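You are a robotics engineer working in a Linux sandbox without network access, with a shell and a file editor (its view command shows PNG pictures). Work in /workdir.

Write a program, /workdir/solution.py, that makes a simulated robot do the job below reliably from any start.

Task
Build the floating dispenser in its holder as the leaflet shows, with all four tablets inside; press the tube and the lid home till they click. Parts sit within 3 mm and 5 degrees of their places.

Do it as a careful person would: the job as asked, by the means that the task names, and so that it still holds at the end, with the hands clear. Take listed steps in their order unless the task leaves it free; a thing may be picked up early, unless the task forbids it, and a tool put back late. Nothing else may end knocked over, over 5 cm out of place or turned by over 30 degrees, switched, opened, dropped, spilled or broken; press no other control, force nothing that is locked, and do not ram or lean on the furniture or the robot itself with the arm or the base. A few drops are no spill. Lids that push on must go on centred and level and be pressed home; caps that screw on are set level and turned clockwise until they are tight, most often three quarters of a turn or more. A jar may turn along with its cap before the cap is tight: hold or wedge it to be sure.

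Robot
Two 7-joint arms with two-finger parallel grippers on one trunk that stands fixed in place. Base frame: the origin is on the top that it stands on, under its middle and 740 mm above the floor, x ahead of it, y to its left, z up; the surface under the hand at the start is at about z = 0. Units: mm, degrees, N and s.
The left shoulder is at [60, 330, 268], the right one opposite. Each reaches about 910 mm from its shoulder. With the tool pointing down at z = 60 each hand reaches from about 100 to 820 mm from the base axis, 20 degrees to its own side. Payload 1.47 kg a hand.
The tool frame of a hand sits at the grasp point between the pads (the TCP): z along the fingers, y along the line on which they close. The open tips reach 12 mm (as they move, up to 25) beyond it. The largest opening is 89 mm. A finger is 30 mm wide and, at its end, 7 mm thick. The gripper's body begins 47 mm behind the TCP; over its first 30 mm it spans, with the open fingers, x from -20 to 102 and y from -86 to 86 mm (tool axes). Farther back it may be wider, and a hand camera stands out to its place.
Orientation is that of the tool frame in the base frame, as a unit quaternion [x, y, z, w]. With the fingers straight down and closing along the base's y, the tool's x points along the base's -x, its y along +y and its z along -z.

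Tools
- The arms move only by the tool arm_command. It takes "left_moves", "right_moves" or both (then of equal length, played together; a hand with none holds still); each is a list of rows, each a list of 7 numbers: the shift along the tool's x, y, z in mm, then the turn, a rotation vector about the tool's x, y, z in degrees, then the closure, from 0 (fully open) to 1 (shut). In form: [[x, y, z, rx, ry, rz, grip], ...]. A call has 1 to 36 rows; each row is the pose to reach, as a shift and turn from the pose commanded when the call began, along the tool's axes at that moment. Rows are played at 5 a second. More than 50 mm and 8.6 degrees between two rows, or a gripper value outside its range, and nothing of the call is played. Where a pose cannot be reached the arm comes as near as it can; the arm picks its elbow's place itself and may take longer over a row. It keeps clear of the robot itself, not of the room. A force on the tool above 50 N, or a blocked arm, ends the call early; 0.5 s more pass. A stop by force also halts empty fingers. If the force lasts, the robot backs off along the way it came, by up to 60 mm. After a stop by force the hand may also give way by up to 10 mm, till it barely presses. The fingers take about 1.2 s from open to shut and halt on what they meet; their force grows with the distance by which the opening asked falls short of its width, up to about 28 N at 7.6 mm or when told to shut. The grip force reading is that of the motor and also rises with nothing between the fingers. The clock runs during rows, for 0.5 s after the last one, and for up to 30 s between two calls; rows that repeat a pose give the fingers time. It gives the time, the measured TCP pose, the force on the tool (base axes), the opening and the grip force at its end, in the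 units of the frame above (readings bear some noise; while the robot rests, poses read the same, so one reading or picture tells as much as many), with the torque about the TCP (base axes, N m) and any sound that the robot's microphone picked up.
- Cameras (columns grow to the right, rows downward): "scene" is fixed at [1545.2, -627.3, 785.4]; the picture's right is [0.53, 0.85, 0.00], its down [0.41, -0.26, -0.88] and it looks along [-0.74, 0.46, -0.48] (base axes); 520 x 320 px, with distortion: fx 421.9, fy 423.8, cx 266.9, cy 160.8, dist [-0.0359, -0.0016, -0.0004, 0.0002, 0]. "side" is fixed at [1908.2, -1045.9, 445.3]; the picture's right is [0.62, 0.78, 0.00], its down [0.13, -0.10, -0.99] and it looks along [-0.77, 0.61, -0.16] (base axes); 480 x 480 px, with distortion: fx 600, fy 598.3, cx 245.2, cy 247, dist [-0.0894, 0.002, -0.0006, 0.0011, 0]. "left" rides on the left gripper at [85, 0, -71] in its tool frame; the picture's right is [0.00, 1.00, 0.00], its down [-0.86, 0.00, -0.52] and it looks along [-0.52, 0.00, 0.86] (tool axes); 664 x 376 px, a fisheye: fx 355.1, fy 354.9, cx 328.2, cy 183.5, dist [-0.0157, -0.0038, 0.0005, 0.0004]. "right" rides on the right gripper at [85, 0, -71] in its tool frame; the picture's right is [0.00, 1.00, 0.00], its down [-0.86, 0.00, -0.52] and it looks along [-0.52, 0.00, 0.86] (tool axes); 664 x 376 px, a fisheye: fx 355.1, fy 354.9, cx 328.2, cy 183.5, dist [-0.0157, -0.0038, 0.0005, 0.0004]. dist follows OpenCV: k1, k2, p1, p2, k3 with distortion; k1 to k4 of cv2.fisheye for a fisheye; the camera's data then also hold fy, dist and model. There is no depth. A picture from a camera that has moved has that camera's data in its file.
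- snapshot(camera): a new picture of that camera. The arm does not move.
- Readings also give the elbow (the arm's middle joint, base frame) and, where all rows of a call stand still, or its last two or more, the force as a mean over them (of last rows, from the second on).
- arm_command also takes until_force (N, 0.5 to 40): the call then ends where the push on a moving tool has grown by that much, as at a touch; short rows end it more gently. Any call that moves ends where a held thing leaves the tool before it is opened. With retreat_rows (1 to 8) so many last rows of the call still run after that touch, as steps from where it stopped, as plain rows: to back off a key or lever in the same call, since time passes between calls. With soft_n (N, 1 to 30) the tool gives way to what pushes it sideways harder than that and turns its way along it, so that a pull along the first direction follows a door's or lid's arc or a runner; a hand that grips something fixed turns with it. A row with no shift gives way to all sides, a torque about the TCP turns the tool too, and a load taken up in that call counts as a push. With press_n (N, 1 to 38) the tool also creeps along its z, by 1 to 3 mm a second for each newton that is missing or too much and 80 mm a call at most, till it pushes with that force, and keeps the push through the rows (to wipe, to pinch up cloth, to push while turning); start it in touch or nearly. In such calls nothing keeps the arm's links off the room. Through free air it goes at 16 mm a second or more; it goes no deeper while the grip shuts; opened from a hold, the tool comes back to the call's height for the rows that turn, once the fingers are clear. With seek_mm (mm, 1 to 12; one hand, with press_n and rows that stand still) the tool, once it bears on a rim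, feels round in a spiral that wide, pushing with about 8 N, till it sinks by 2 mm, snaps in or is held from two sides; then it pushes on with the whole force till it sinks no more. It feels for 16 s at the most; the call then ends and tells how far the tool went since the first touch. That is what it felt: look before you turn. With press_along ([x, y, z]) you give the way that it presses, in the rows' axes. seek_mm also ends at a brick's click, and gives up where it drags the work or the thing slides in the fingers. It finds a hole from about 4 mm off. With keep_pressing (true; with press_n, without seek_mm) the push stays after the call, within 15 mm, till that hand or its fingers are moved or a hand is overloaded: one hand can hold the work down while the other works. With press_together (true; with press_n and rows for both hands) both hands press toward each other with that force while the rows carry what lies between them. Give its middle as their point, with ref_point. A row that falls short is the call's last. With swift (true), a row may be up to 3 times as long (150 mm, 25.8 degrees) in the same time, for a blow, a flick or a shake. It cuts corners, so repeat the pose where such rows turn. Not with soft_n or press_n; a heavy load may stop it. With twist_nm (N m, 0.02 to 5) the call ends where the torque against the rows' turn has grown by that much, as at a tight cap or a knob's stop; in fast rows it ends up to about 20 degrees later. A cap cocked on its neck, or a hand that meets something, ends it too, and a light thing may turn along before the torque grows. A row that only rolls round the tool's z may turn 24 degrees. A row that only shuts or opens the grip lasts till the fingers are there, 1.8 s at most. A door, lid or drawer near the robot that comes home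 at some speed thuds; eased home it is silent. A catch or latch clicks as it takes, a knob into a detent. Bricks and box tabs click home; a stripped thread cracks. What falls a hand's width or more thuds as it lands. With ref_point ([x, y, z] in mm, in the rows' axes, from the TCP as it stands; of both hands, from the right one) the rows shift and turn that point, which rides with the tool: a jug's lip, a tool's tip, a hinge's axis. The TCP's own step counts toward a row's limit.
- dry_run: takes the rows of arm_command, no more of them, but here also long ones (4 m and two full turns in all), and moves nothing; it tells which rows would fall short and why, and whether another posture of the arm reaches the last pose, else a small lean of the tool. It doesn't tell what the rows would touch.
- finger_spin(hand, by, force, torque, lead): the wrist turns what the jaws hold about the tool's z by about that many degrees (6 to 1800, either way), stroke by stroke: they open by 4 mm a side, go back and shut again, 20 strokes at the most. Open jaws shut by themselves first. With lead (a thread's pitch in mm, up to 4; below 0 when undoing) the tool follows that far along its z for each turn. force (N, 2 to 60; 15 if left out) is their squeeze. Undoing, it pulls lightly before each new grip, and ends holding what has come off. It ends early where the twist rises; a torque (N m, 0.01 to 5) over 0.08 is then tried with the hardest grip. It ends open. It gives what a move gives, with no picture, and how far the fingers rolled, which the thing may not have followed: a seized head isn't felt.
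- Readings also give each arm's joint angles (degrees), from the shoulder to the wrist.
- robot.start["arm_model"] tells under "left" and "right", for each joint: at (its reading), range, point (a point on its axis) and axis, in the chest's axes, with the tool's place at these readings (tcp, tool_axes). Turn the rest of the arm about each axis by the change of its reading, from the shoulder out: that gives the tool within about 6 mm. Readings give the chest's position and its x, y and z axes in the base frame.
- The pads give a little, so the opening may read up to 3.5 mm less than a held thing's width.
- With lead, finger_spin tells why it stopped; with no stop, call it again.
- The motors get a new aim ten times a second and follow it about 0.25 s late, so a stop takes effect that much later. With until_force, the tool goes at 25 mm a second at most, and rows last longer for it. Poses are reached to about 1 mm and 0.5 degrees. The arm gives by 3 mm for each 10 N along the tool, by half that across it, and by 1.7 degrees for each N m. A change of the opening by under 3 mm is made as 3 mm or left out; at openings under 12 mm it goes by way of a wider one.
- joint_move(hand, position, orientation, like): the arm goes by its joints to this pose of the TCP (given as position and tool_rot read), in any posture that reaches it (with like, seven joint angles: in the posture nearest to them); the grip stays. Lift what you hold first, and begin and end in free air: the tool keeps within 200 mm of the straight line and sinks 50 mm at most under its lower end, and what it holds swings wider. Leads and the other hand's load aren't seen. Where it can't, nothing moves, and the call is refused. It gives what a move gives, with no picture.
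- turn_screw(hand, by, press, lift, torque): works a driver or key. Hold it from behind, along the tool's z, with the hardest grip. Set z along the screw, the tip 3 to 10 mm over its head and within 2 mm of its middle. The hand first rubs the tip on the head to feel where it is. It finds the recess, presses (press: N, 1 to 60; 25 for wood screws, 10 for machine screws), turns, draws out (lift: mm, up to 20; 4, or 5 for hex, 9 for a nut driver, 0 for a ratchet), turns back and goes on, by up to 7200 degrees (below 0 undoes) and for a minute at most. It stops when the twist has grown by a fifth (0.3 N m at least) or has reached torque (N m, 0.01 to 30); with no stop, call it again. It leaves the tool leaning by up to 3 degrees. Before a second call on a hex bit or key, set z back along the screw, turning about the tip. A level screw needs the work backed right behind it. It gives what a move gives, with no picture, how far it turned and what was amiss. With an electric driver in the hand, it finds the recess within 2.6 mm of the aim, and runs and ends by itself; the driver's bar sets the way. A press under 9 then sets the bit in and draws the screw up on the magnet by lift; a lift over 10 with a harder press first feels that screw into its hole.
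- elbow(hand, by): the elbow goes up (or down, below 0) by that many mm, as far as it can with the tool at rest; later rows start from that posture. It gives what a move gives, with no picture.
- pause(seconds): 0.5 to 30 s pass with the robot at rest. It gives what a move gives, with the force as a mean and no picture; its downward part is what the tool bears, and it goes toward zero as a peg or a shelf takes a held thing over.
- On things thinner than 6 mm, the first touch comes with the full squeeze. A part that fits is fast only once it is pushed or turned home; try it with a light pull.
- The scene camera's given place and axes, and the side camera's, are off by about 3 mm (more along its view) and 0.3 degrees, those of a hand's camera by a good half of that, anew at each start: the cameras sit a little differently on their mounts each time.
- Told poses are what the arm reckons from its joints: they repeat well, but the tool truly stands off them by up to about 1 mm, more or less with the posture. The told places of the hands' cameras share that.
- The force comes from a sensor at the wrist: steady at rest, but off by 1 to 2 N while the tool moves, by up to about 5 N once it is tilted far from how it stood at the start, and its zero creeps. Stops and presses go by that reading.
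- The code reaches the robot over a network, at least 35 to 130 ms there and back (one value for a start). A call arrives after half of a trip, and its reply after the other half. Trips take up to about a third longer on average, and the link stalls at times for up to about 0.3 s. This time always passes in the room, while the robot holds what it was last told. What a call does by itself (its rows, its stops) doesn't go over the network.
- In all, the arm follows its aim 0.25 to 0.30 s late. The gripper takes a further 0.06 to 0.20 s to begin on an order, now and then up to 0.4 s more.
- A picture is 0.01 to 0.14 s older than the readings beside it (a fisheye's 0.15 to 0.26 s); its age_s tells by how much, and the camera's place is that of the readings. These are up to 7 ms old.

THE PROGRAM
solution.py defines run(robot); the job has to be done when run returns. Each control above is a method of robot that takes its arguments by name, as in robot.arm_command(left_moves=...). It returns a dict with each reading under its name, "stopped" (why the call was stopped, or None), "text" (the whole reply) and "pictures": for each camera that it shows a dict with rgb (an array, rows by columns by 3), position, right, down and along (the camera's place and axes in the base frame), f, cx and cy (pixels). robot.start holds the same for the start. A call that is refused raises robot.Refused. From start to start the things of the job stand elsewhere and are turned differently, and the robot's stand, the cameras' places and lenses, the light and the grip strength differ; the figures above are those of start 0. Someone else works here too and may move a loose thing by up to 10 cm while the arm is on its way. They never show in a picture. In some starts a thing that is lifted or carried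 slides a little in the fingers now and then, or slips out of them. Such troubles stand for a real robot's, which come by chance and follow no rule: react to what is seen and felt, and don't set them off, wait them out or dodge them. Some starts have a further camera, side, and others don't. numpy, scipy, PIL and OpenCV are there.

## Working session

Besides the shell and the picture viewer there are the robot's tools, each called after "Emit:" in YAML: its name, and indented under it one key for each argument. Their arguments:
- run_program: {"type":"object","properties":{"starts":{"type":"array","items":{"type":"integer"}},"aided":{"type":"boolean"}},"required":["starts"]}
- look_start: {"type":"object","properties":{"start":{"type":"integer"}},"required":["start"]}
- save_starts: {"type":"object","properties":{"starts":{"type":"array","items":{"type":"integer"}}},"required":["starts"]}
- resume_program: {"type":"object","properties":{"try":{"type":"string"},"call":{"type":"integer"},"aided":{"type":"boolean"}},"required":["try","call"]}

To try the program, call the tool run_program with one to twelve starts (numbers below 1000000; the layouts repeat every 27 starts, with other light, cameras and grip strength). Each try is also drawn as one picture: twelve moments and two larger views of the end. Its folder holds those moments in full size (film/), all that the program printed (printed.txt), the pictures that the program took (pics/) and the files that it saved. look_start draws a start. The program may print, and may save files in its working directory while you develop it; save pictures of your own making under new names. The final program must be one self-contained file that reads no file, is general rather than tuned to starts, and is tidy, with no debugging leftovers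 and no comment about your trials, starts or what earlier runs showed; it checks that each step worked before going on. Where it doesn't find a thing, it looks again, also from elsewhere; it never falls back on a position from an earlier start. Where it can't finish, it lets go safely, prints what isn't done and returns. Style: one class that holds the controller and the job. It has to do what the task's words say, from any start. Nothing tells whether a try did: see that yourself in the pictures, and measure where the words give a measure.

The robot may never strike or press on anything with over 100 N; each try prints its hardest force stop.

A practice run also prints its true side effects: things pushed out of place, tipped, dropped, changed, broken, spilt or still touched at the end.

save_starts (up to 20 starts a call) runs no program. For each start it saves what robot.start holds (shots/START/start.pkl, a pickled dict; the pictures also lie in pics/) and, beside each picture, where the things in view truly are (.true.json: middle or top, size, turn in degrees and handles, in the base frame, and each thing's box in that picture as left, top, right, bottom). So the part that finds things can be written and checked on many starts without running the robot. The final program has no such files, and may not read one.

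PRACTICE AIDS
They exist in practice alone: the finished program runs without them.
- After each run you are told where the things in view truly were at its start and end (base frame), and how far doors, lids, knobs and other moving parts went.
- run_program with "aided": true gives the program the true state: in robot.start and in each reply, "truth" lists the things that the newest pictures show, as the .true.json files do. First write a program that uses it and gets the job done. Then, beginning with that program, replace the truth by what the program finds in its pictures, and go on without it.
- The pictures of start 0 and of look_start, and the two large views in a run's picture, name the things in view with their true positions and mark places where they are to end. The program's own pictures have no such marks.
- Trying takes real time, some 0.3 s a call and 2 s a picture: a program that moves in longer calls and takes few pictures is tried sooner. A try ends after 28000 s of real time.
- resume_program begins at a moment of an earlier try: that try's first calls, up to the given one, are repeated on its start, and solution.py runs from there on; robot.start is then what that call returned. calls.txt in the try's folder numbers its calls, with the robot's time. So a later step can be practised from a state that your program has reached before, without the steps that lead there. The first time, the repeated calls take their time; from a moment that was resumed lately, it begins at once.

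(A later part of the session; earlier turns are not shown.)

```bash
cd /workdir; sed -n 1,480p src/60_job.py
```

```text
# ------------------------------------------------------------------------------------------
# The job
# ------------------------------------------------------------------------------------------
class Setback(Exception):
    """A step went otherwise than planned; the job goes on from a fresh look."""


class Cramped(Setback):
    """No plan was found within the usual margins."""


class HeldUp(Setback):
    """The arm did not follow its rows, though it met nothing."""


class DispenserBuilder:
    def __init__(self, robot):
        self.robot, self.readings = robot, robot.start
        self.chains = {hand: arm_chain(robot.start["arm_model"][hand], robot.start) for hand in HANDS}
        self.opening = dict.fromkeys(HANDS, FULL_OPENING)
        self.mounts = {hand: np.zeros(6) for hand in HANDS}
        self.calibrated = set()
        self.sockets = {}            # the dispenser's axis, as each hand has seen it since the last step
        self.parking, self.parked_arm = {}, {}
        self.active = None           # the hand that is away from its parking place
        self.held = None             # the part in the active hand, in the tool frame
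        self.loose, self.built = [], []
        self.unchecked = None        # the hand that has yet to see the last of the built parts in its place
        self.clicked = False         # since the last part went in
        self.setbacks = 0            # likewise
        self.slack = 0.0             # how much of the room kept round the robot itself may be used up
        self.faults = []             # what is amiss with the parts that are in
        self.barred = []             # poses at which a hand was held up
        self.refused = []            # postures from which the elbow could not be set right
        self.chance = np.random.default_rng(0)
        self.focus = np.zeros(3)     # where a missing part is looked for first
        self.retrieving = False      # whether the last attempt broke off while a fallen part was being retrieved
        self.holder = self.table = self.furniture = None

    def note(self, text):
        print(f"{self.readings['clock']:6.1f} s  {text}")

    # ---- readings and plain moves ------------------------------------------------------------
    def pose(self, hand):
        return (np.array(self.readings[hand + "_position"], float),
                Rotation.from_quat(self.readings[hand + "_tool_rot"]).as_matrix())

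    def angles(self, hand):
        return np.array(self.readings[hand + "_joint angles"], float)

    def width(self, hand):
        return self.readings[hand + "_gripper_width"]

    def play(self, hand, poses, **options):
        """Plays poses as rows. Tells whether the call was stopped at a touch that was asked for."""
        for first in range(0, len(poses), CALL_ROWS):
            pos, rot = self.pose(hand)
            rows = [[*(place - pos) @ rot, *turn_between(rot, facing) @ rot, 1 - self.opening[hand] / FULL_OPENING]
                    for place, facing in poses[first:first + CALL_ROWS]]
            self.readings = self.robot.arm_command(**{hand + "_moves": np.array(rows).tolist()}, **options)
            stopped = self.readings["stopped"]
            self.clicked |= "snap" in self.readings["text"].partition("heard:")[2]
            if "heard" in self.readings["text"]: self.debug("heard", self.readings["text"].partition("heard")[2].splitlines()[0])
            if self.held and self.width(hand) < PARTS[self.held.kind].width - 12:
                self.debug("slip", stopped, self.pose(hand)[0], self.width(hand))
                raise Setback(f"the {self.held.kind} slipped out of the fingers")
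            if stopped and options:
                return True
            miss = np.linalg.norm(self.pose(hand)[0] - poses[:first + CALL_ROWS][-1][0])
            if stopped or (miss > 12 and "press_n" not in options):
                self.debug("short", hand, self.pose(hand)[0], poses[:first + CALL_ROWS][-1][0], self.angles(hand), self.readings["text"].splitlines()[-2][:200])
                self.barred += [(hand, *self.pose(hand)), (hand, *poses[-1])]
                raise Setback(stopped) if stopped else HeldUp("the arm fell short")
        return False

    def straight(self, hand, pos, rot=None, step=ROW_SHIFT, **options):
        begin, facing = self.pose(hand)
        rotation = np.zeros(3) if rot is None else turn_between(facing, rot)
        count = int(np.ceil(max(np.linalg.norm(pos - begin) / step, np.linalg.norm(rotation) / ROW_TURN, 1)))
        shares = np.minimum(np.arange(1, count + 2) / count, 1)
        return self.play(hand, [(begin + share * (pos - begin), turn(share * rotation) @ facing) for share in shares],
                         **options)

    def settle(self, hand, pos, rot):
        """Goes to a pose nearby and corrects what the arm leaves over."""
        for _ in range(4):
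            if np.linalg.norm(self.pose(hand)[0] - pos) < 0.45:
                break
            self.straight(hand, pos, rot, step=15)

    def feel(self, hand, pos, force, rot=None):
        """Goes slowly towards a place; tells whether something was touched on the way."""
        return self.straight(hand, pos, rot, step=5, until_force=force)

    def set_fingers(self, hand, opening):
        self.opening[hand] = min(opening, FULL_OPENING)
        self.play(hand, [self.pose(hand)] * 3)

    def joint_move(self, hand, pos, rot, posture):
        self.readings = self.robot.joint_move(
            hand=hand, position=pos.tolist(), orientation=Rotation.from_matrix(rot).as_quat().tolist(),
            like=posture.tolist())
        if self.readings["stopped"]:
            raise Setback(self.readings["stopped"])

    def look(self, hand):
        picture = self.robot.snapshot(camera=hand)["pictures"][hand]
        self.debug_picture(hand)
        return remounted(make_view(picture, self.width(hand)), self.mounts[hand])

    # ---- free space and routes -----------------------------------------------------------------
    def obstacles(self, hand, without=()):
        """What is in the way of a hand, apart from some parts and pieces of furniture."""
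        return ([distance for name, distance in self.furniture.items() if name not in without]
                + [part_solid(part) for part in self.loose + self.built if not any(part is each for each in without)]
                + [drum(self.chains[hand].points[0] * [1, 1, 0], UP, PEDESTAL_RADIUS - self.slack / 3, 680)]
                + [self.parked_solid(OTHER[hand])])

    def parked_solid(self, hand):
        return ball_cluster(self.parked_arm[hand] - [0, 0, 0, self.slack])

    def arm_gaps(self, hand, postures):
        """Gaps between the arm's links and the room, the assembly and the other arm."""
        things = [*self.furniture.values(), *map(part_solid, self.built), floor_at(0.0)]
        return clearances([arm_balls(self.chains[hand], each) for each in postures],
                          things + [self.parked_solid(OTHER[hand])])

    def hand_gaps(self, hand, poses, opening, held=None, without=(), floor=None):
        """Gaps between the hand, with what it holds, and all else."""
        fingers, body = hand_balls(opening)
        balls = np.vstack([fingers, body] + ([part_balls(held)] if held else []))
        gaps = clearances([placed_balls(balls, *pose) for pose in poses], self.obstacles(hand, without))
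        low = clearances([placed_balls(body if floor is None else balls, *pose) for pose in poses], [floor_at(floor or 0.0)])
        return np.vstack([gaps, low])

    def postures_along(self, hand, angles, poses):
        """The postures that the arm takes along poses, or None if it can't follow them."""
        postures = [angles]
        for pos, rot in poses:
            postures.append(follow(self.chains[hand], postures[-1], pos, rot))
            if postures[-1] is None or abs(postures[-1] - postures[-2]).max() > 25:
                return None
        return postures

    def spare(self, hand, pos, rot, *ends):
        """The least room (mm) and joint range (degrees) that the arm, with its elbow up, has to spare
        on its way from a pose to some places; below zero if it can't go there."""
        postures = [natural_posture(self.chains[hand], hand, pos, rot)]
        for end in ends if postures[0] is not None else ():
            line = np.linspace(pos, end, int(np.linalg.norm(end - pos) / 30) + 2)[1:]
            postures += self.postures_along(hand, postures[0], [(place, rot) for place in line]) or [None]
        if any(each is None for each in postures):
            return -1.0
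        elbow, wrist = np.array(postures)[:, [3, 5]].T
        return min(elbow.min() - STRAIGHTEST_ELBOW - 3, 171 + self.slack / 6 - elbow.max(), wrist.min() - 12,
                   self.arm_gaps(hand, postures).min() - 9)

    def workable(self, options, now=True):
        """Sorts options (cost, hand, pos, rot, ends, ...) and leaves those that the arm can do, the
        easy ones first. With `now`, there has to be a way from where it is to the first of `ends`;
        without, only easy ones count."""
        tight = []
        for option in sorted(options, key=lambda each: each[0]):
            spare = self.spare(*option[1:4], *option[4])
            if 0 <= spare < 8:
                tight.append(option)
            elif spare >= 8 and (not now or self.route(option[1], option[4][0], option[3]) is not None):
                yield option
        yield from (each for each in tight if now and self.route(each[1], each[4][0], each[3]) is not None)

    def can_swing(self, hand, first, last):
        """Whether there is room to go from one posture to another by the joints."""
        between = np.linspace(first, last, 7)
        gaps = self.hand_gaps(hand, [forward(self.chains[hand], each)[:2] for each in between], self.width(hand), self.held)
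        return is_clear(gaps, 15) and is_clear(self.arm_gaps(hand, between), 8)

    def with_elbow_up(self, hand, angles):
        """A posture without the elbow's sideways drift, if that matters and there is room to take it."""
        chain = self.chains[hand]
        posture = follow(chain, angles, *forward(chain, angles)[:2], elbow_up=True)
        if posture is None or abs(posture - angles).max() < 8 or any(abs(each - angles).max() < 4 for each in self.refused):
            return angles
        return posture if self.can_swing(hand, angles, posture) else angles

    def route(self, hand, pos, rot):
        """The lowest clear way to a pose, as legs between which the elbow is set right, or None."""
        chain, angles = self.chains[hand], self.angles(hand)
        begin, end = polar(chain, hand, *self.pose(hand)), polar(chain, hand, pos, rot)
        begin[3] = angles[6] + 180 + wrap(begin[3] - angles[6] - 180)
        opening = max(self.width(hand), self.opening[hand])
        for corners in ways_between(begin, end):
            legs = [leg for leg in (sweep(chain, hand, *pair) for pair in zip(corners, corners[1:])) if leg]
            if not is_clear(self.hand_gaps(hand, sum(legs, [self.pose(hand)]), opening, self.held, floor=LOOSE_TOP), 20):
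                continue
            postures = [angles]
            for leg in legs:
                more = self.postures_along(hand, self.with_elbow_up(hand, postures[-1]), leg)
                if more is None:
                    break
                postures += more
            else:
                gaps = self.arm_gaps(hand, postures)
                if is_clear(gaps, 8) and gaps[:, -1].min() > 5 and postures[-1][5] > 0:
                    return legs
        return None

    def raise_elbow(self, hand):
        """Sets the elbow right where that is due; tells whether the arm is now as planned."""
        angles = self.angles(hand)
        posture = self.with_elbow_up(hand, angles)
        try:
            if posture is not angles:
                self.joint_move(hand, *self.pose(hand), posture)
        except self.robot.Refused:
            self.debug("refused", hand, angles, posture)
            self.refused.append(angles)
            return False
        return True

    def travel(self, hand, pos, rot):
        """Moves a hand through free air, after parking the other one."""
        if self.active not in (hand, None):
            self.park(self.active)
        legs = self.route(hand, pos, rot)
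        if legs is None:
            raise Cramped("no clear way for the arm")
        self.active = hand
        for leg in legs:
            if not self.raise_elbow(hand):
                return self.travel(hand, pos, rot)
            self.play(hand, leg + leg[-1:])
        self.raise_elbow(hand)

    def park(self, hand):
        """Takes a hand to its parking place, by its joints if there is no other way."""
        chain, roll = self.chains[hand], np.clip(self.angles(hand)[6] + 180, 45, 315)
        pos, rot = cartesian(chain, hand, [*self.parking[hand], roll, 0.0])
        try:
            self.travel(hand, pos, rot)
        except (Cramped, HeldUp):
            posture = natural_posture(chain, hand, pos, rot)
            if not self.can_swing(hand, self.angles(hand), posture):
                raise
            self.joint_move(hand, pos, rot, posture)
        self.active = hand if self.held else None

    def choose_parking(self, hand):
        """A place high up and as far to the hand's own side as the wall allows."""
        chain = self.chains[hand]
        for outward, radius in ((40, 390), (25, 390), (10, 390), (0, 360), (-10, 320), (-20, 320)):
            place = [SIDE[hand] * outward, radius, 380.0]
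            poses = [cartesian(chain, hand, [*place, roll, 0.0]) for roll in range(45, 360, 45)]
            body = [placed_balls(hand_balls(FULL_OPENING)[1], *pose) for pose in poses]
            posture = natural_posture(chain, hand, *poses[3])
            balls = np.vstack([*body, arm_balls(chain, posture)])
            if clearances([balls], self.furniture.values()).min() > 25:
                break
        self.parking[hand] = place
        self.parked_arm[hand] = np.vstack([balls + [0, 0, 0, 15], shoulder_balls(chain, posture)])

    def effort(self, hand, pos, rot):
        """Rough cost of bringing a hand to a pose. It grows near the arm's limits and where the hand
        was held up before, and after setbacks it is blurred so that other choices get their turn."""
        now, then = (polar(self.chains[hand], hand, *pose) for pose in (self.pose(hand), (pos, rot)))
        strain = (max(0.0, abs(then[3] - 180) - 135) / 10 + max(0.0, abs(then[1] - 440) - 150) / 50
                  + max(0.0, -SIDE[hand] * then[0] - 55) / 10)
        strain += 5 * sum(other == hand and np.linalg.norm(place - pos) < 100
                          and np.linalg.norm(turn_between(facing, rot)) < 35 for other, place, facing in self.barred)
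        return (abs(then[3] - self.angles(hand)[6] - 180) / 90 + abs(then[0] - now[0]) / 90 + strain
                + 2 * (hand != self.active) + self.setbacks * self.chance.random())

    # ---- looking -------------------------------------------------------------------------------
    def survey(self):
        """Looks over the table with both hands and finds the furniture and the parts."""
        order = sorted(HANDS, key=lambda hand: SIDE[hand] * self.pose(hand)[0][1])
        for hand in order:
            self.straight(hand, np.maximum(self.pose(hand)[0], [-np.inf, -np.inf, LEAFLET_TOP + 65]))
        views, leaflet = [], None
        for count, (place, tilt) in enumerate(SURVEY_POSES, 1):
            for hand in order:
                pos, rot = np.array(place, float) * [1, SIDE[hand], 1], attitude(0.0, tilt)
                self.joint_move(hand, pos, rot, natural_posture(self.chains[hand], hand, pos, rot))
                views.append(self.look(hand))
            if count >= 2:
                self.holder, leaflet = find_holder(views), find_leaflet(views)
                if self.holder is not None and leaflet is not None:
                    break
        else:
            raise Setback("the holder and the leaflet were not both found")
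        self.table = cv2.convexHull(GROUND[ground_maps(views)["table"] > 0].astype(np.float32))
        self.furniture = furniture(self.holder, leaflet, find_wall(views, self.holder, leaflet))
        self.debug_room = (leaflet, find_wall(views, self.holder, leaflet))
        self.update(views)
        self.note(f"holder at {self.holder[:2].round()}, {len(self.loose)} parts in sight")
        for hand in HANDS:
            self.choose_parking(hand)
        for hand in HANDS:
            self.park(hand)

    def is_open_table(self, place, margin=0.0):
        """Whether a place is on the table, within reach and clear of the furniture."""
        shoulders = min(np.hypot(*(place - chain.points[0])[:2]) for chain in self.chains.values())
        point = np.array([[place[0], place[1], 20.0]])
        return (cv2.pointPolygonTest(self.table, (float(place[0]), float(place[1])), True) > 25 + margin
                and 75 + margin < shoulders < 950
                and all(self.furniture[name](point)[0] > 8 + margin for name in ("leaflet", "socket", "mast_foot")))

    def update(self, views):
        """Brings the list of loose parts up to date with what some views show."""
        wanted = [LOOKS_LIKE.get(kind, kind) for kind in BUILD_ORDER[len(self.built):]]
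        kept = [part for part in self.loose if not any(is_gone(view, part) for view in views)]
        self.loose = []
        for part in find_parts(views, wanted, self.is_open_table, self.built):
            twins = [old for old in kept if np.linalg.norm(old.centre - part.centre) < 30]
            kept = [old for old in kept if not any(old is twin for twin in twins)]
            for twin in twins:
                part.pointing, part.tints = part.pointing + twin.pointing, part.tints + twin.tints
            if part.pointing @ part.axis < 0:
                part.axis = other_way_round(part)
            known = sum(other.kind == part.kind for other in self.loose + kept)
            is_piece = part.kind == "tablet" and any(
                covers(part.view, old, part.centre, 2) for old in kept if old.kind in ("tube", "float"))
            if twins or not is_piece and (part.match > 0.8 or known < wanted.count(part.kind) + (part.kind == "tablet")):
                self.loose.append(part)
        self.loose += kept

    def forget(self, *parts):
        self.loose = [each for each in self.loose if not any(each is part for part in parts)]

    def viewpoints(self, point, distance, tilts, off_axis, hands=HANDS, yaws=range(0, 360, 15), nearest=0):
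        """Poses at least `nearest` ahead of the trunk from which a hand's camera sees a point, the handiest first."""
        options = []
        for hand in hands:
            for rank, rot in ((rank, attitude(yaw, tilt)) for rank, tilt in enumerate(tilts) for yaw in yaws):
                pos = looking_at(point, distance, rot, off_axis)
                if pos[0] > nearest and self.hand_gaps(hand, [(pos, rot)], FULL_OPENING, floor=LOOSE_TOP).min() > 20:
                    options.append((self.effort(hand, pos, rot) + 2 * rank, hand, pos, rot, [pos]))
        return (option[1:4] for option in self.workable(options))

    def look_round(self, point, distance, tilts, hands):
        """Looks at a point from up to five sides; gives the views so far after each."""
        views, yaws = [], []
        while len(views) < 5:
            others = [yaw for yaw in range(0, 360, 15)
                      if all(abs(wrap(yaw - each)) > 55 + 30 * (len(yaws) < 3) for each in yaws)]
            hand, pos, rot = next(self.viewpoints(point, distance, tilts, 20, hands, others), (None, None, None))
            if hand is None:
                return
            self.opening[hand] = FULL_OPENING
            self.travel(hand, pos, rot)
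            views.append(self.look(hand))
            yaws.append(yaw_and_tilt(rot)[0])
            yield views

    def calibrate(self, hand):
        """Measures the holder and the mount of a hand's camera from several sides."""
        for views in self.look_round(np.array([*self.holder[:2], BOLT_TOP]), 210, (0, -20), [hand]):
            result = fit_holder_and_mount(views, self.holder) if len(views) >= 3 else None
            if result:
                self.holder, self.mounts[hand] = result[0], self.mounts[hand] + result[1]
                self.sockets[hand] = self.holder[:2]
                self.furniture.update(holder_solids(self.holder))
                self.calibrated.add(hand)
                self.debug("calibrated", hand, *result, len(views))
                return
        self.note(f"setback: the {hand} hand has no good view of the holder")

    def search_holder(self, kind):
        """Looks on and round the holder for a part that has fallen there; gives it if it is off the table."""
        middle = np.array([*self.holder[:2], 0.0])
        *_, views = [], *self.look_round(middle + UP * self.mouth() / 3, 230 + self.mouth() / 2, (12, 0), HANDS)
        places = middle + np.mgrid[-130:131:4, -130:131:4, 8:self.mouth() + 50:4].reshape(3, -1).T
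        known = self.built + [part for part in self.loose if part.kind != LOOKS_LIKE.get(kind, kind)
                              or np.linalg.norm((part.centre - middle)[:2]) > PLATE_HALF + 50]
        supports = [*holder_solids(self.holder).values(), *map(part_solid, self.built)]
        part = find_perched(views, kind, places, supports, known) if views else None
        self.debug("fallen", kind, len(views), self.pics, *([part.centre, part.axis, part.support, part.gap, is_perched(part)] if part else []))
        return part if part and part.support > 0.35 and part.gap < 3 and is_perched(part) else None

    def candidates(self, kind):
        """The loose parts that may be of a kind. The ballast is the disc with the least tint."""
        parts = [part for part in self.loose if part.kind == LOOKS_LIKE.get(kind, kind)]
        if kind != "ballast" or not parts:
            return parts
        tint, palest = min(((np.median(part.tints or TINT_LIMIT), part) for part in parts), key=lambda each: each[0])
        return [palest] if tint < TINT_LIMIT or len(parts) > BUILD_ORDER.count("tablet") else []

    def search(self, kind):
        """Looks over the table, outwards from the focus, till a part of that kind is in sight."""
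        cells = np.array([[*cell, 10.0] for cell in GROUND[::8, ::8].reshape(-1, 2)])
        cells = cells[[self.is_open_table(cell) for cell in cells]]
        while len(cells) and not self.candidates(kind):
            point = cells[np.linalg.norm(cells - self.focus, axis=1).argmin()]
            unseen = np.linalg.norm(cells - point, axis=1) > 60
            for hand, pos, rot in self.viewpoints(point, 400, (-15, 10), 22, nearest=170):
                self.opening[hand] = FULL_OPENING
                self.travel(hand, pos, rot)
                view = self.look(hand)
                self.update([view])
                unseen &= ~(in_picture(view, project(view, cells), 45) & ~behind_fingers(view, cells, 6.0)
                            & (sight_lines(view, project(view, cells))[:, 2] < -0.7))
                break
            cells = cells[unseen]
        if not self.candidates(kind):
            self.focus = np.array([*self.holder[:2], 0.0])
            if kind == BUILD_ORDER[len(self.built)] and self.active:
                self.count_in(self.active)
            raise Setback(f"no {kind} is on the table")

    def locate(self, hand, part):
        """Measures a loose part from close by; None if it is no longer there."""
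        view = self.look(hand)
        self.update([view])
        near = [each for each in self.loose if each.kind == part.kind and np.linalg.norm(each.centre - part.centre) < 30]
        for each in near:
            fit = fit_at_rest(view, each)
            match = outline_match(view, fit, 1.0, 3)[0]
            self.debug("locate", each.kind, fit.centre, fit.centre - each.centre, slant(each.axis), slant(fit.axis), fit.support, float(match), each.view is view, each.tints[:2], each.pointing @ each.axis, self.pics)
            if match + fit.support > 0.9:
                each.centre, each.axis = fit.centre, fit.axis
                each.pointing = fit.axis if each.kind in OPEN_END else each.pointing
                return each
        self.forget(*near)
        return None

    def measure_held(self, hand):
        """Measures how the part sits in the fingers; tells whether that worked."""
        view, (pos, rot) = self.look(hand), self.pose(hand)

        def fitted(guess, doubt):
            twists = twists_along(rot, (0, 3.0 * doubt), (2, 3.0 * doubt), (4, 5.0 * doubt), (1, 0.7), (3, 0.5))
            return fit_edges([view], in_base(guess, pos, rot), twists, 3)

        best = fitted(self.held, 1)
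        if best.support < 0.55:
            wider = fitted(self.held, 3)
            best = wider if wider.support > max(best.support + 0.1, 0.42) else best
        if best.support < 0.4 and best.kind == "tube":
            guesses = [swung(self.held, angle, slide) for angle in range(-150, 151, 15) for slide in (0, 18)]
            widest = max((fitted(guess, 2) for guess in guesses), key=lambda each: (each.support - 0.3) * each.edges)
            best = widest if widest.support > 0.5 and widest.edges > 100 else best
        self.debug("held", best.kind, in_tool(best, pos, rot).centre, in_tool(best, pos, rot).centre - self.held.centre, righting_tilt(in_tool(best, pos, rot)), best.support, self.width(hand), self.pics)
        if best.support > 0.3:
            self.held = in_tool(best, pos, rot)
        return best.support > 0.3

    def inspect(self, hand):
        """Looks down on the assembly and measures where its axis stands. Gives the view if that worked
        and if most views show the newest part, where that is unchecked, in its place; otherwise None."""
        top, votes = max(self.built, key=top_of), 0
        point = np.array([*top.centre[:2], top_of(top)])
        tilts = (-15,) if self.unchecked and self.built[-1].kind == "tablet" else (-15, 0)
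        self.opening[hand] = FULL_OPENING
        for _, pos, rot in islice(self.viewpoints(point, 135, tilts, 17, [hand]), 0, 12, 4):
            self.travel(hand, pos, rot)
            view = self.look(hand)
            fit = fit_from_above(view, top)
            newest = thing(self.built[-1].kind, [*fit.centre[:2], self.built[-1].centre[2]])
            self.debug("inspect", hand, top.kind, fit.centre, fit.support, self.built[-1].kind, len(self.built), self.pics, is_seated(view, newest), *([float(stack_height(view, newest) - top_of(newest)), np.array(tints([view], newest)), lies_flat(view, newest)] if newest.kind == "tablet" else []))
            if fit.support > 0.45:
                votes += 1 if not self.unchecked or is_seated(view, newest) else -1
            if votes > 0:
                self.sockets[hand] = fit.centre[:2]
                for part in self.built:
                    part.centre[:2] = fit.centre[:2]
                return view
        return None

    def find_axis(self, hand):
        """Has a hand measure where the next part is to go."""
        if not self.built:
            self.calibrate(hand)
        elif not self.inspect(hand):
            raise Setback("the dispenser is not seen as it should be")

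    # ---- planning ------------------------------------------------------------------------------
    def grasp_place(self, part, rot, lowest):
        """Where the TCP goes to take a part. Where room is short, the fingers stay above the plate and
        the flat parts while they take a lying sleeve or tube."""
        high = self.slack >= 20 and is_lying(part) and part.kind in ("sleeve", "tube")
```

```bash
cd /workdir; sed -n 481,954p src/60_job.py
```

```text
        return grasp_position(part, rot, lowest, PARTS["lid"].height + 3.5 if high else 3.0)

    def grasps(self, part, lowest, hands, attitudes, without=(), penalty=lambda rot: 0.0):
        """The ways (cost, hand, orientation) to take a part, the best first. For a part that is
        only thought to be there, `without` names the real one."""
        options, opening = [], min(PARTS[part.kind].width + FINGER_ROOM, FULL_OPENING)
        for hand in hands:
            for rot in attitudes:
                pos = self.grasp_place(part, rot, lowest)
                above = hover_position(part, pos, rot)
                if not 150 < np.linalg.norm((pos - 230 * rot[:, 2] - self.chains[hand].points[0])[:2]) < 760:
                    continue
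                line = [(place, rot) for place in np.linspace(above, pos, 5)]
                gap = min(self.hand_gaps(hand, line, opening, without=[part, *without]).min(),
                          self.hand_gaps(hand, line[-1:], PARTS[part.kind].width, without=[part, *without]).min() + 1.5)
                if gap > 3 and (rot[2, 2] < -0.999 or is_clear(
                        self.hand_gaps(hand, line, opening, in_tool(part, pos, rot), [part, *without]), 3)):
                    cost = self.effort(hand, above, rot) + max(0.0, 16 - gap) / 3 + penalty(rot)
                    options.append((cost, hand, pos, rot, [above]))
        return ((cost, hand, rot) for cost, hand, _, rot, _ in self.workable(options, now=not without))

    def direct_grasp(self, part, without=()):
        """The best way to take an upright part from straight above, or None."""
        attitudes = [attitude(yaw) for yaw in range(0, 360, 10) if slant(part.axis) < 20]
        hands = [hand for hand in HANDS if hand in self.calibrated]
        return next(self.grasps(part, PARTS[part.kind].grip, hands, attitudes, without), None)

    def shifting_grasps(self, part, goal, without=()):
        """The ways to take a part so that it can be left with its axis slanting by `goal`."""
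        yaws = [yaw for yaw in heading(part.axis) + np.arange(0, 360, 10 if self.slack else 20)
                if abs(level(yaw + 90) @ part.axis) < 0.12]
        tilts, step = {}, (10 if is_lying(part) else 14) // (2 if self.slack else 1)
        for rot in (attitude(yaw, tilt) for yaw in yaws for tilt in range(-70, 71, step)):
            tilts[rot.tobytes()] = (rot, yaw_and_tilt(rot)[1], righting_tilt(in_tool(part, part.centre, rot), goal))
        return self.grasps(
            part, shifting_grip(part), HANDS, [rot for rot, _, last in tilts.values() if abs(last) < 88], without,
            lambda rot: sum((tilt / 35) ** 2 for tilt in tilts[rot.tobytes()][1:]))

    def free_spots(self, place, radius, without):
        """Places with room for a part and the fingers round it, the nearest and roomiest first."""
        cells = np.array([[*cell, 10.0] for cell in GROUND[::5, ::5].reshape(-1, 2)])
        gap = np.min([distance(cells) for distance in self.obstacles(HANDS[0], without)], axis=0) - radius
        reach = np.array([np.linalg.norm((cells - chain.points[0])[:, :2], axis=1) for chain in self.chains.values()])
        cost = (np.linalg.norm(cells - place, axis=1) + 4 * np.maximum(70 - gap, 0)
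                + 3 * np.maximum(abs(reach - 450) - 130, 0).min(0) + 4 * np.maximum(240 - cells[:, 0], 0)
                + 4 * np.maximum(200 - np.linalg.norm(cells[:, :2] - self.holder[:2], axis=1), 0)
                + sum(300 * (np.linalg.norm((cells - pos)[:, :2], axis=1) < 110) for _, pos, _ in self.barred))
        spots = []
        for index in np.argsort(cost):
            if gap[index] > 30 and self.is_open_table(cells[index], radius + 40) and all(
                    np.linalg.norm(cells[index] - spot) > 70 for spot in spots):
                spots.append(cells[index])
                yield cells[index]

    def resting_place(self, hand, held, goal, part):
        """Where a hand can leave a part that it holds, or will hold, as `held`, the axis slanting by
        `goal`, for the work to go on from there: (the part's middle, the tool's yaw), or None."""
        shape, tilt, lying = PARTS[held.kind], righting_tilt(held, goal), 45 < goal < 135
        radius = max(shape.radius, shape.height / 2 * lying)
        opening = min(shape.width + FINGER_ROOM, FULL_OPENING)
        for spot in islice(self.free_spots(part.centre, radius, [part]), 14):
            options = []
            for yaw in range(0, 360, 20):
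                rot = attitude(yaw, tilt)
                axis = rot @ held.axis
                left = thing(held.kind, resting(held.kind, spot, heading(axis) if lying else None).centre, axis)
                pos = left.centre - rot @ held.centre
                ends = [pos + UP * LIFT, hover_position(left, pos, rot)]
                line = [(place, rot) for end in ends for place in np.linspace(end, pos, 4)]
                gap = self.hand_gaps(hand, line, opening, without=[part]).min()
                if gap > 4:
                    options.append((self.effort(hand, ends[0], rot) + max(0.0, 25 - gap) / 4, hand, pos, rot, ends, left, yaw))
            for *_, left, yaw in islice(self.workable(options, now=held is self.held), 5 if lying else 1):
                if goal > 135 or (next(self.shifting_grasps(left, 0.0, [part]), None) if lying
                                  else self.direct_grasp(left, [part])):
                    return left.centre, yaw
        return None

    def rearrangement(self, part):
        """How a part that can't be built in as it rests gets nearer to that:
        (hand, orientation to take it with, slant to leave it at), or None."""
        lying = lying_slant(part.kind)
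        for goal in (0.0, lying) if is_lying(part) else (0.0,) if slant(part.axis) < 45 else (lying, 180.0):
            for _, hand, rot in islice(self.shifting_grasps(part, goal), 8):
                held = in_tool(part, self.grasp_place(part, rot, shifting_grip(part)), rot)
                if self.resting_place(hand, held, goal, part):
                    return hand, rot, goal
        return None

    def seat(self, hand, kind):
        """A part as it is to sit in the dispenser, by a hand's own measure of its axis."""
        shape = PARTS[kind]
        below = sum(part.kind == kind for part in self.built) * shape.height
        return thing(kind, [*self.sockets.get(hand, self.holder[:2]), shape.seat + below + shape.height / 2])

    def mouth(self):
        return max([SOCKET_TOP, *map(top_of, self.built)])

    def holding_pose(self, centre, yaw, goal=0.0):
        """The tool's pose that brings the held part to a place, its axis slanting by `goal`."""
        rot = attitude(yaw, righting_tilt(self.held, goal))
        return centre - rot @ self.held.centre, rot

    def insertion_yaw(self, hand):
        """The best yaw of the tool for building the held part in."""
        shape, seat, options = PARTS[self.held.kind], self.seat(hand, self.held.kind), []
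        for yaw in range(0, 360, 15):
            pos, rot = self.holding_pose(seat.centre, yaw)
            above = pos + UP * (self.mouth() + 30 - foot_of(seat))
            pos[2] = max(pos[2], self.mouth() + tip_reach(shape.width) - 15) if seat.kind in DROPPED_IN else pos[2]
            gap = self.hand_gaps(hand, [(above, rot), (pos, rot)], shape.width + 16, None, ["plate", "socket", *self.built]).min()
            if gap > 8:
                options.append((self.effort(hand, above, rot) + max(0.0, 30 - gap) / 10, hand, pos, rot, [above], yaw))
        for *_, yaw in self.workable(options):
            return yaw
        raise Cramped("the holder is out of this hand's reach")

    # ---- handling ------------------------------------------------------------------------------
    def approach(self, hand, part, rot, lowest):
        self.focus, self.opening[hand] = part.centre.copy(), min(PARTS[part.kind].width + FINGER_ROOM, FULL_OPENING)
        self.travel(hand, hover_position(part, self.grasp_place(part, rot, lowest), rot), rot)

    def take(self, hand, part, rot, lowest, kind):
        """Looks at a part on the table from above it, takes it and lifts it."""
        self.approach(hand, part, rot, lowest)
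        seen = self.locate(hand, part)
        if seen is None or np.linalg.norm(seen.centre - part.centre) > 14 or seen.axis @ part.axis < 0.97 \
                or not any(seen is each for each in self.candidates(kind)):
            raise Setback(f"the {kind} is not where or as it was seen")
        if is_lying(seen):
            rot = turn([0, 0, wrap(heading(seen.axis) - heading(part.axis))]) @ rot
        target = thing(kind, [*seen.centre[:2], rest_height(kind, is_lying(seen))], seen.axis)
        self.lift(hand, seen, target, rot, lowest)

    def lift(self, hand, seen, target, rot, lowest):
        """Closes the fingers on a part that was `seen` and is taken for `target`, and lifts it."""
        kind, shape, pos = target.kind, PARTS[target.kind], self.grasp_place(target, rot, lowest)
        above = hover_position(seen, pos, rot)
        self.straight(hand, above, rot)
        if self.feel(hand, pos, 6.0) and np.linalg.norm(self.pose(hand)[0] - pos) > 2.5:
            self.barred.append((hand, pos, rot))
            self.straight(hand, above)
            raise Setback(f"the fingers met something on the way to the {kind}")
        self.set_fingers(hand, 0.0)
        width = self.width(hand)
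        self.debug("grip", kind, width, self.readings[hand + "_grasp_force"], self.pose(hand)[0] - pos)
        if abs(width - shape.width + 0.7) > 3.2 or (kind == "ballast" and width > WIDEST_BALLAST):
            if kind == "ballast" and abs(width - PARTS["tablet"].width) < 1.6:
                seen.tints = [1.0] * 99
            self.set_fingers(hand, shape.width + FINGER_ROOM)
            self.straight(hand, above)
            raise Setback(f"the fingers closed to {width:.1f} mm, which is no {kind}")
        self.forget(seen)
        self.held = in_tool(target, *self.pose(hand))
        self.held.centre[1], self.held.axis = 0.0, unit(self.held.axis * [1, 0, 1])
        self.straight(hand, above, step=25)
        self.measure_held(hand)

    def release(self, hand, room):
        width, self.held = PARTS[self.held.kind].width, None
        self.set_fingers(hand, width + room)

    def put_down(self, hand, goal):
        """Leaves the held part on a free spot, its axis slanting by `goal`."""
        place = self.resting_place(hand, self.held, goal, in_base(self.held, *self.pose(hand)))
        if place is None:
            raise Cramped(f"there is no room to put the {self.held.kind} down")
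        pos, rot = self.holding_pose(*place, goal)
        self.travel(hand, pos + UP * LIFT, rot)
        self.measure_held(hand)
        pos, rot = self.holding_pose(*place, goal)
        if np.linalg.norm(turn_between(self.pose(hand)[1], rot)) > 25:
            raise Setback(f"the {self.held.kind} has swung in the fingers")
        self.straight(hand, pos + UP * (LIFT - 10), rot)
        touched = self.feel(hand, pos - 12 * UP, 4.0)
        self.debug("put", self.held.kind, touched, self.pose(hand)[0] - pos, goal)
        if not touched or self.pose(hand)[0][2] > pos[2] + 10:
            self.barred.append((hand, pos, rot))
            raise Setback(f"the {self.held.kind} did not come down on the table")
        part = in_base(self.held, *self.pose(hand))
        self.release(hand, FINGER_ROOM)
        self.focus = part.centre
        self.loose.append(thing(LOOKS_LIKE.get(part.kind, part.kind), place[0], part.axis, view=None, match=1.0, pointing=part.axis,
                                tints=[float(part.kind == "tablet")] * 3))
        self.straight(hand, hover_position(part, *self.pose(hand)), step=20)

    def fetch(self, kind):
        """Takes a part of a kind upright into a hand, after standing it up or shifting it if need be."""
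        for _ in range(5):
            self.search(kind)
            parts = self.candidates(kind)
            options = [(*grasp, part) for part in parts for grasp in [self.direct_grasp(part)] if grasp]
            if options:
                _, hand, rot, part = min(options, key=lambda each: each[0] + 5 * (each[3].match < 0.68))
                if hand in self.sockets:
                    self.take(hand, part, rot, PARTS[kind].grip, kind)
                    return hand
                self.find_axis(hand)
                continue
            part = self.study(min(parts, key=lambda each: np.linalg.norm(each.centre[:2] - self.holder[:2])))
            if part is None or self.direct_grasp(part):
                continue
            if not self.shift(part) and not any(self.shift(other) for other in self.blockers(part)):
                self.forget(*[part] * (self.slack == MOST_SLACK))
                raise Cramped(f"the {kind} can't be taken where it is")
        raise Setback(f"the {kind} did not come to hand")

    def blockers(self, part):
        """The loose parts without which another one could be taken."""
        return (other for other in self.loose if other is not part and np.linalg.norm(other.centre - part.centre) < 140
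                and next(self.shifting_grasps(part, 0.0, [part, other]), None))

    def shift(self, part):
        """Leaves a loose part on a free spot, upright or nearer to that; tells whether there was a way."""
        plan = self.rearrangement(part)
        if plan:
            hand, rot, goal = plan
            is_ballast = len(self.built) <= BUILD_ORDER.index("ballast") and any(
                part is each for each in self.candidates("ballast"))
            self.take(hand, part, rot, shifting_grip(part), "ballast" if is_ballast else part.kind)
            self.put_down(hand, goal)
        return plan is not None

    def retrieve(self, kind):
        """Takes a part that has fallen onto the holder or the dispenser to a free spot."""
        part = self.search_holder(kind)
        if part is None:
            return
        offset = part.centre - self.seat(self.active, kind).centre
        if np.linalg.norm(offset[:2]) < 10 if kind in DROPPED_IN else np.linalg.norm(offset) < 4:
            return self.count_in(self.active)
        self.forget(*(each for each in self.loose if np.linalg.norm(each.centre - part.centre) < 30))
        plan = self.rearrangement(part)
        if plan is None:
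            raise Cramped(f"the fallen {kind} can't be taken where it is")
        hand, rot, goal = plan
        self.approach(hand, part, rot, shifting_grip(part))
        seen = fit_freely([*part.views, self.look(hand)], part, 0.3)
        self.debug("refit", seen.centre, seen.axis, seen.support, self.pics)
        self.lift(hand, seen, seen, rot, shifting_grip(part))
        self.put_down(hand, goal)

    def clear_way(self, kind):
        """Shifts those parts that the next one, once it is in, would leave the hands no room to take."""
        for later in BUILD_ORDER[len(self.built) + 1:]:
            self.search(later)
            near = [part for part in self.candidates(later) if np.linalg.norm(part.centre[:2] - self.holder[:2]) < 220]
            self.built.append(self.seat(HANDS[0], kind))
            cramped = [part for part in near if not self.direct_grasp(part, [part])]
            self.built.pop()
            for part in cramped:
                if self.shift(part):
                    break

    def study(self, part):
        """Takes a good look at a part; gives it as now known, or None if it is not there."""
        self.focus = part.centre.copy()
        across = [yaw for yaw in range(0, 360, 15) if abs(level(yaw) @ part.axis) < 0.8]
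        for hand, pos, rot in self.viewpoints(part.centre, 250, (0, 15, 30, -20), 22, yaws=across):
            self.opening[hand] = FULL_OPENING
            self.travel(hand, pos, rot)
            return self.locate(hand, part)
        self.forget(part)
        return None

    def insert(self, hand):
        """Lowers the held part onto its seat, or as far as the fingers go with a part that is dropped in."""
        kind, yaw = self.held.kind, self.insertion_yaw(hand)
        shape, seat = PARTS[kind], self.seat(hand, kind)
        over = seat.centre + UP * (self.mouth() - foot_of(seat))
        self.travel(hand, *self.holding_pose(over + 30 * UP, yaw))
        for _ in range(3):
            if not self.measure_held(hand) or abs(righting_tilt(self.held)) > 12:
                raise Setback(f"the {kind} sits badly in the fingers")
            pos, rot = self.holding_pose(over + 8 * UP, yaw)
            self.straight(hand, pos, rot, step=15)
            self.settle(hand, pos, rot)
            pos = self.holding_pose(seat.centre, yaw)[0]
            if kind in DROPPED_IN:
                pos[2] = self.mouth() + tip_reach(shape.width)
            self.feel(hand, pos - 6 * UP, 3.0 if kind in DROPPED_IN else 5.0)
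            self.debug("down", kind, self.pose(hand)[0] - pos, self.readings[hand + "_wrist_force"], self.readings["stopped"] is not None)
            if self.pose(hand)[0][2] > pos[2] + 4:
                self.play(hand, [self.pose(hand)] * 3, press_n=8, seek_mm=3)
                self.debug("seek", kind, self.pose(hand)[0] - pos, self.readings[hand + "_wrist_force"], self.readings["stopped"], self.readings["text"].splitlines()[-2][:200])
                self.ease_off(hand)
            if self.pose(hand)[0][2] < pos[2] + 4:
                return
            self.straight(hand, [*self.pose(hand)[0][:2], self.holding_pose(over, yaw)[0][2] + 20], step=15)
        raise Setback(f"the {kind} does not go in")

    def ease_off(self, hand):
        self.play(hand, [self.pose(hand)] * 5, press_n=2)
        self.debug("eased", self.pose(hand)[0], self.readings[hand + "_wrist_force"], self.clicked)

    def press(self, hand, kind):
        """Presses straight down, harder each time, till a click is heard, and eases off."""
        for force in PRESS_FORCES[kind]:
            if not self.clicked:
                self.play(hand, [self.pose(hand)] * 5, press_n=force)
                self.debug("press", force, self.pose(hand)[0], self.readings[hand + "_wrist_force"], self.clicked)
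        self.ease_off(hand)

    def press_from_above(self, hand, part):
        """Presses a part home with the finger tips."""
        pos = part.centre + UP * (PARTS[part.kind].height / 2 + tip_reach(PRESSING_OPENING))
        attitudes = [attitude(yaw) for yaw in range(0, 360, 15)]
        for _, _, rot in islice(self.grasps(part, PARTS[part.kind].height, [hand], attitudes, self.built), 1):
            self.opening[hand] = PRESSING_OPENING
            self.travel(hand, pos + 40 * UP, rot)
            self.settle(hand, pos + 20 * UP, rot)
            if self.feel(hand, pos - 5 * UP, 5.0):
                self.press(hand, part.kind)
            self.straight(hand, pos + 50 * UP, step=20)

    def tip_over_ballast(self, hand):
        """If the camera shows the ballast on its edge, tips it over with one finger inside the sleeve.
        Tells whether it tried."""
        view = self.look(hand)
        sleeve = fit_from_above(view, self.built[0])
        disc = fit_on_edge(view, sleeve)
        self.debug("edge", sleeve.centre, disc.centre, heading(disc.axis), disc.support, self.pics)
        side = disc.axis * np.copysign(1.0, (sleeve.centre - disc.centre) @ disc.axis)
        pos = sleeve.centre * [1, 1, 0] + side * (TIPPING_START + TIPPING_OPENING / 2)
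        pos[2] = disc.centre[2] + 8 + tip_reach(TIPPING_OPENING)
        options = [(self.effort(hand, pos, rot), hand, pos, rot, [pos + 70 * UP])
                   for rot in (attitude(heading(side) + each) for each in (-90, 90))
                   if disc.support > 0.4 and self.hand_gaps(hand, [(pos, rot)], TIPPING_OPENING, None, self.built).min() > 3]
        for _, _, _, rot, _ in self.workable(options):
            self.opening[hand] = TIPPING_OPENING
            self.travel(hand, pos + 70 * UP, rot)
            self.settle(hand, pos + 38 * UP - 5 * side, rot)
            for aim in (pos + 14 * UP - 5 * side, pos + 14 * UP, pos, pos - TIPPING_STROKE * side):
                self.feel(hand, aim, 6.0)
                self.debug("tip", self.pose(hand)[0] - aim, self.readings[hand + "_wrist_force"], self.readings["stopped"] is not None)
                if np.linalg.norm(self.pose(hand)[0] - aim) > 5:
                    break
            self.straight(hand, [*(pos - TIPPING_STROKE / 2 * side)[:2], self.pose(hand)[0][2] + 10], step=10)
            self.straight(hand, self.pose(hand)[0] + 60 * UP, step=20)
            return True
        return False

    def build_in(self, hand):
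        """Puts the held part into the dispenser and presses it home if it is one that clicks."""
        kind = self.held.kind
        self.insert(hand)
        if kind in PRESS_FORCES:
            self.press(hand, kind)
        if kind in DROPPED_IN:
            self.straight(hand, self.pose(hand)[0] + 1.2 * UP)
        self.count_in(hand)
        self.release(hand, 8.0 if kind in DROPPED_IN else 16.0)
        self.straight(hand, [*self.pose(hand)[0][:2], self.mouth() + 55], step=20)

    def count_in(self, hand):
        """Takes the next part to be in the dispenser, until that hand has checked it."""
        self.built.append(self.seat(hand, BUILD_ORDER[len(self.built)]))
        self.sockets, self.unchecked = {}, hand

    def check(self, hand):
        """Makes sure that the newest part is in its place and has clicked if it should."""
        part = self.built[-1]
        view = self.inspect(hand)
        for _ in range(3):
            if not view and part.kind == "ballast" and self.tip_over_ballast(hand):
                view = self.inspect(hand)
        if not view:
            self.unchecked, self.focus = None, self.built.pop().centre * [1, 1, 0]
            raise Setback(f"the {part.kind} is not seen in its place")
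        for _ in range(2):
            if part.kind in PRESS_FORCES and not self.clicked:
                self.press_from_above(hand, part)
                self.sockets = {}
        if part.kind in PRESS_FORCES and not self.clicked:
            self.faults.append(f"the {part.kind} did not click")
        if part.kind == "tablet" and "tablet" not in BUILD_ORDER[len(self.built):] and not lies_flat(view, part):
            self.faults.append("the tablets do not all lie flat")
        self.note(f"the {part.kind} is in")
        self.unchecked, self.clicked, self.setbacks, self.slack = None, False, 0, 0.0

    def back_off(self, hand):
        """Draws a hand up into free air; each setback in a row tries it in another direction."""
        pos, rot = self.pose(hand)
        shoulder = min((chain.points[0] for chain in self.chains.values()), key=lambda each: np.linalg.norm(each - pos))
        way = UP + (-rot[:, 2], 0.0, level(heading(pos - shoulder)))[(self.setbacks - 1) % 3]
        floor = LOOSE_TOP
        if np.linalg.norm(pos[:2] - self.holder[:2]) < 120:
            way, floor = UP - rot[:, 2], self.mouth()
        balls = np.vstack([hand_balls(self.width(hand))[0]] + ([part_balls(self.held)] if self.held else []))
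        rise = floor + 20 - placed_balls(balls, pos, rot)[:, 2].min()
        self.straight(hand, pos + way / way[2] * max(rise, 0.0), step=20)

    def recover(self):
        """Gets the active hand empty and into free air after a setback."""
        hand = self.active
        if hand is None:
            return
        if self.held and self.width(hand) < PARTS[self.held.kind].width - 6:
            kind, self.focus, self.held = self.held.kind, self.pose(hand)[0] * [1, 1, 0], None
            if np.linalg.norm(self.focus[:2] - self.holder[:2]) < 90 and kind == BUILD_ORDER[len(self.built)]:
                self.count_in(hand)
        if self.held is None:
            self.opening[hand] = max(self.width(hand), self.opening[hand], 30.0)
        self.back_off(hand)
        if self.setbacks % 3 == 2:
            self.park(hand)
        if self.held:
            self.sockets = {}
            self.put_down(hand, self.resting_slant(hand))

    def resting_slant(self, hand):
        """The slant of the held part's axis at which it is easiest to put down, upright if that can be."""
        part = in_base(self.held, *self.pose(hand))
        goals = [goal for goal in (0.0, lying_slant(part.kind), 180.0) if abs(righting_tilt(self.held, goal)) < 88]
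        return next((goal for goal in goals if self.resting_place(hand, self.held, goal, part)), 0.0)

    def let_go(self):
        """Leaves the hands empty and out of the way; a part that can't be taken elsewhere is lowered where it is."""
        for attempt in range(6):
            self.setbacks = attempt + 1
            try:
                if self.held and attempt >= 3:
                    self.feel(self.active, self.pose(self.active)[0] * [1, 1, 0], 4.0)
                    self.release(self.active, FINGER_ROOM)
                self.recover()
                if self.active:
                    self.park(self.active)
                return
            except (Setback, self.robot.Refused) as setback:
                self.note(f"setback: {setback}")

    # ---- the whole job -------------------------------------------------------------------------
    def advance(self):
        """Builds the next part in."""
        if self.setbacks:
            self.recover()
        for hand in HANDS:
            if hand not in self.calibrated and not self.built:
                self.calibrate(hand)
        if not self.unchecked:
            near_holder = np.linalg.norm(self.focus[:2] - self.holder[:2]) < 125
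            self.retrieving = self.setbacks > 0 and near_holder and not self.clicked and not self.retrieving
            if self.retrieving:
                self.retrieve(BUILD_ORDER[len(self.built)])
                self.retrieving = False
        if not self.unchecked:
            kind = BUILD_ORDER[len(self.built)]
            if kind in ("tube", "float") and self.setbacks < 3:
                self.clear_way(kind)
            self.build_in(self.fetch(kind))
        self.check(self.unchecked)

    def run(self):
        try:
            self.survey()
            while self.unchecked or len(self.built) < len(BUILD_ORDER):
                try:
                    self.advance()
                except (Setback, self.robot.Refused) as setback:
                    self.note(f"setback: {setback}")
                    self.setbacks += 1
                    self.slack = min(self.slack + 10 * isinstance(setback, Cramped), MOST_SLACK)
                    if self.setbacks > MOST_SETBACKS:
                        raise
        except (Setback, self.robot.Refused) as setback:
            print(f"Stopped: {setback}.")
        undone = [f"the {kind} is not in" for kind in BUILD_ORDER[len(self.built) - bool(self.unchecked):]]
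        undone += self.faults
        self.let_go()
        print("Not done: " + "; ".join(undone) + "." if undone else "Done: the dispenser is built.")


def run(robot):
    DispenserBuilder(robot).run()
```

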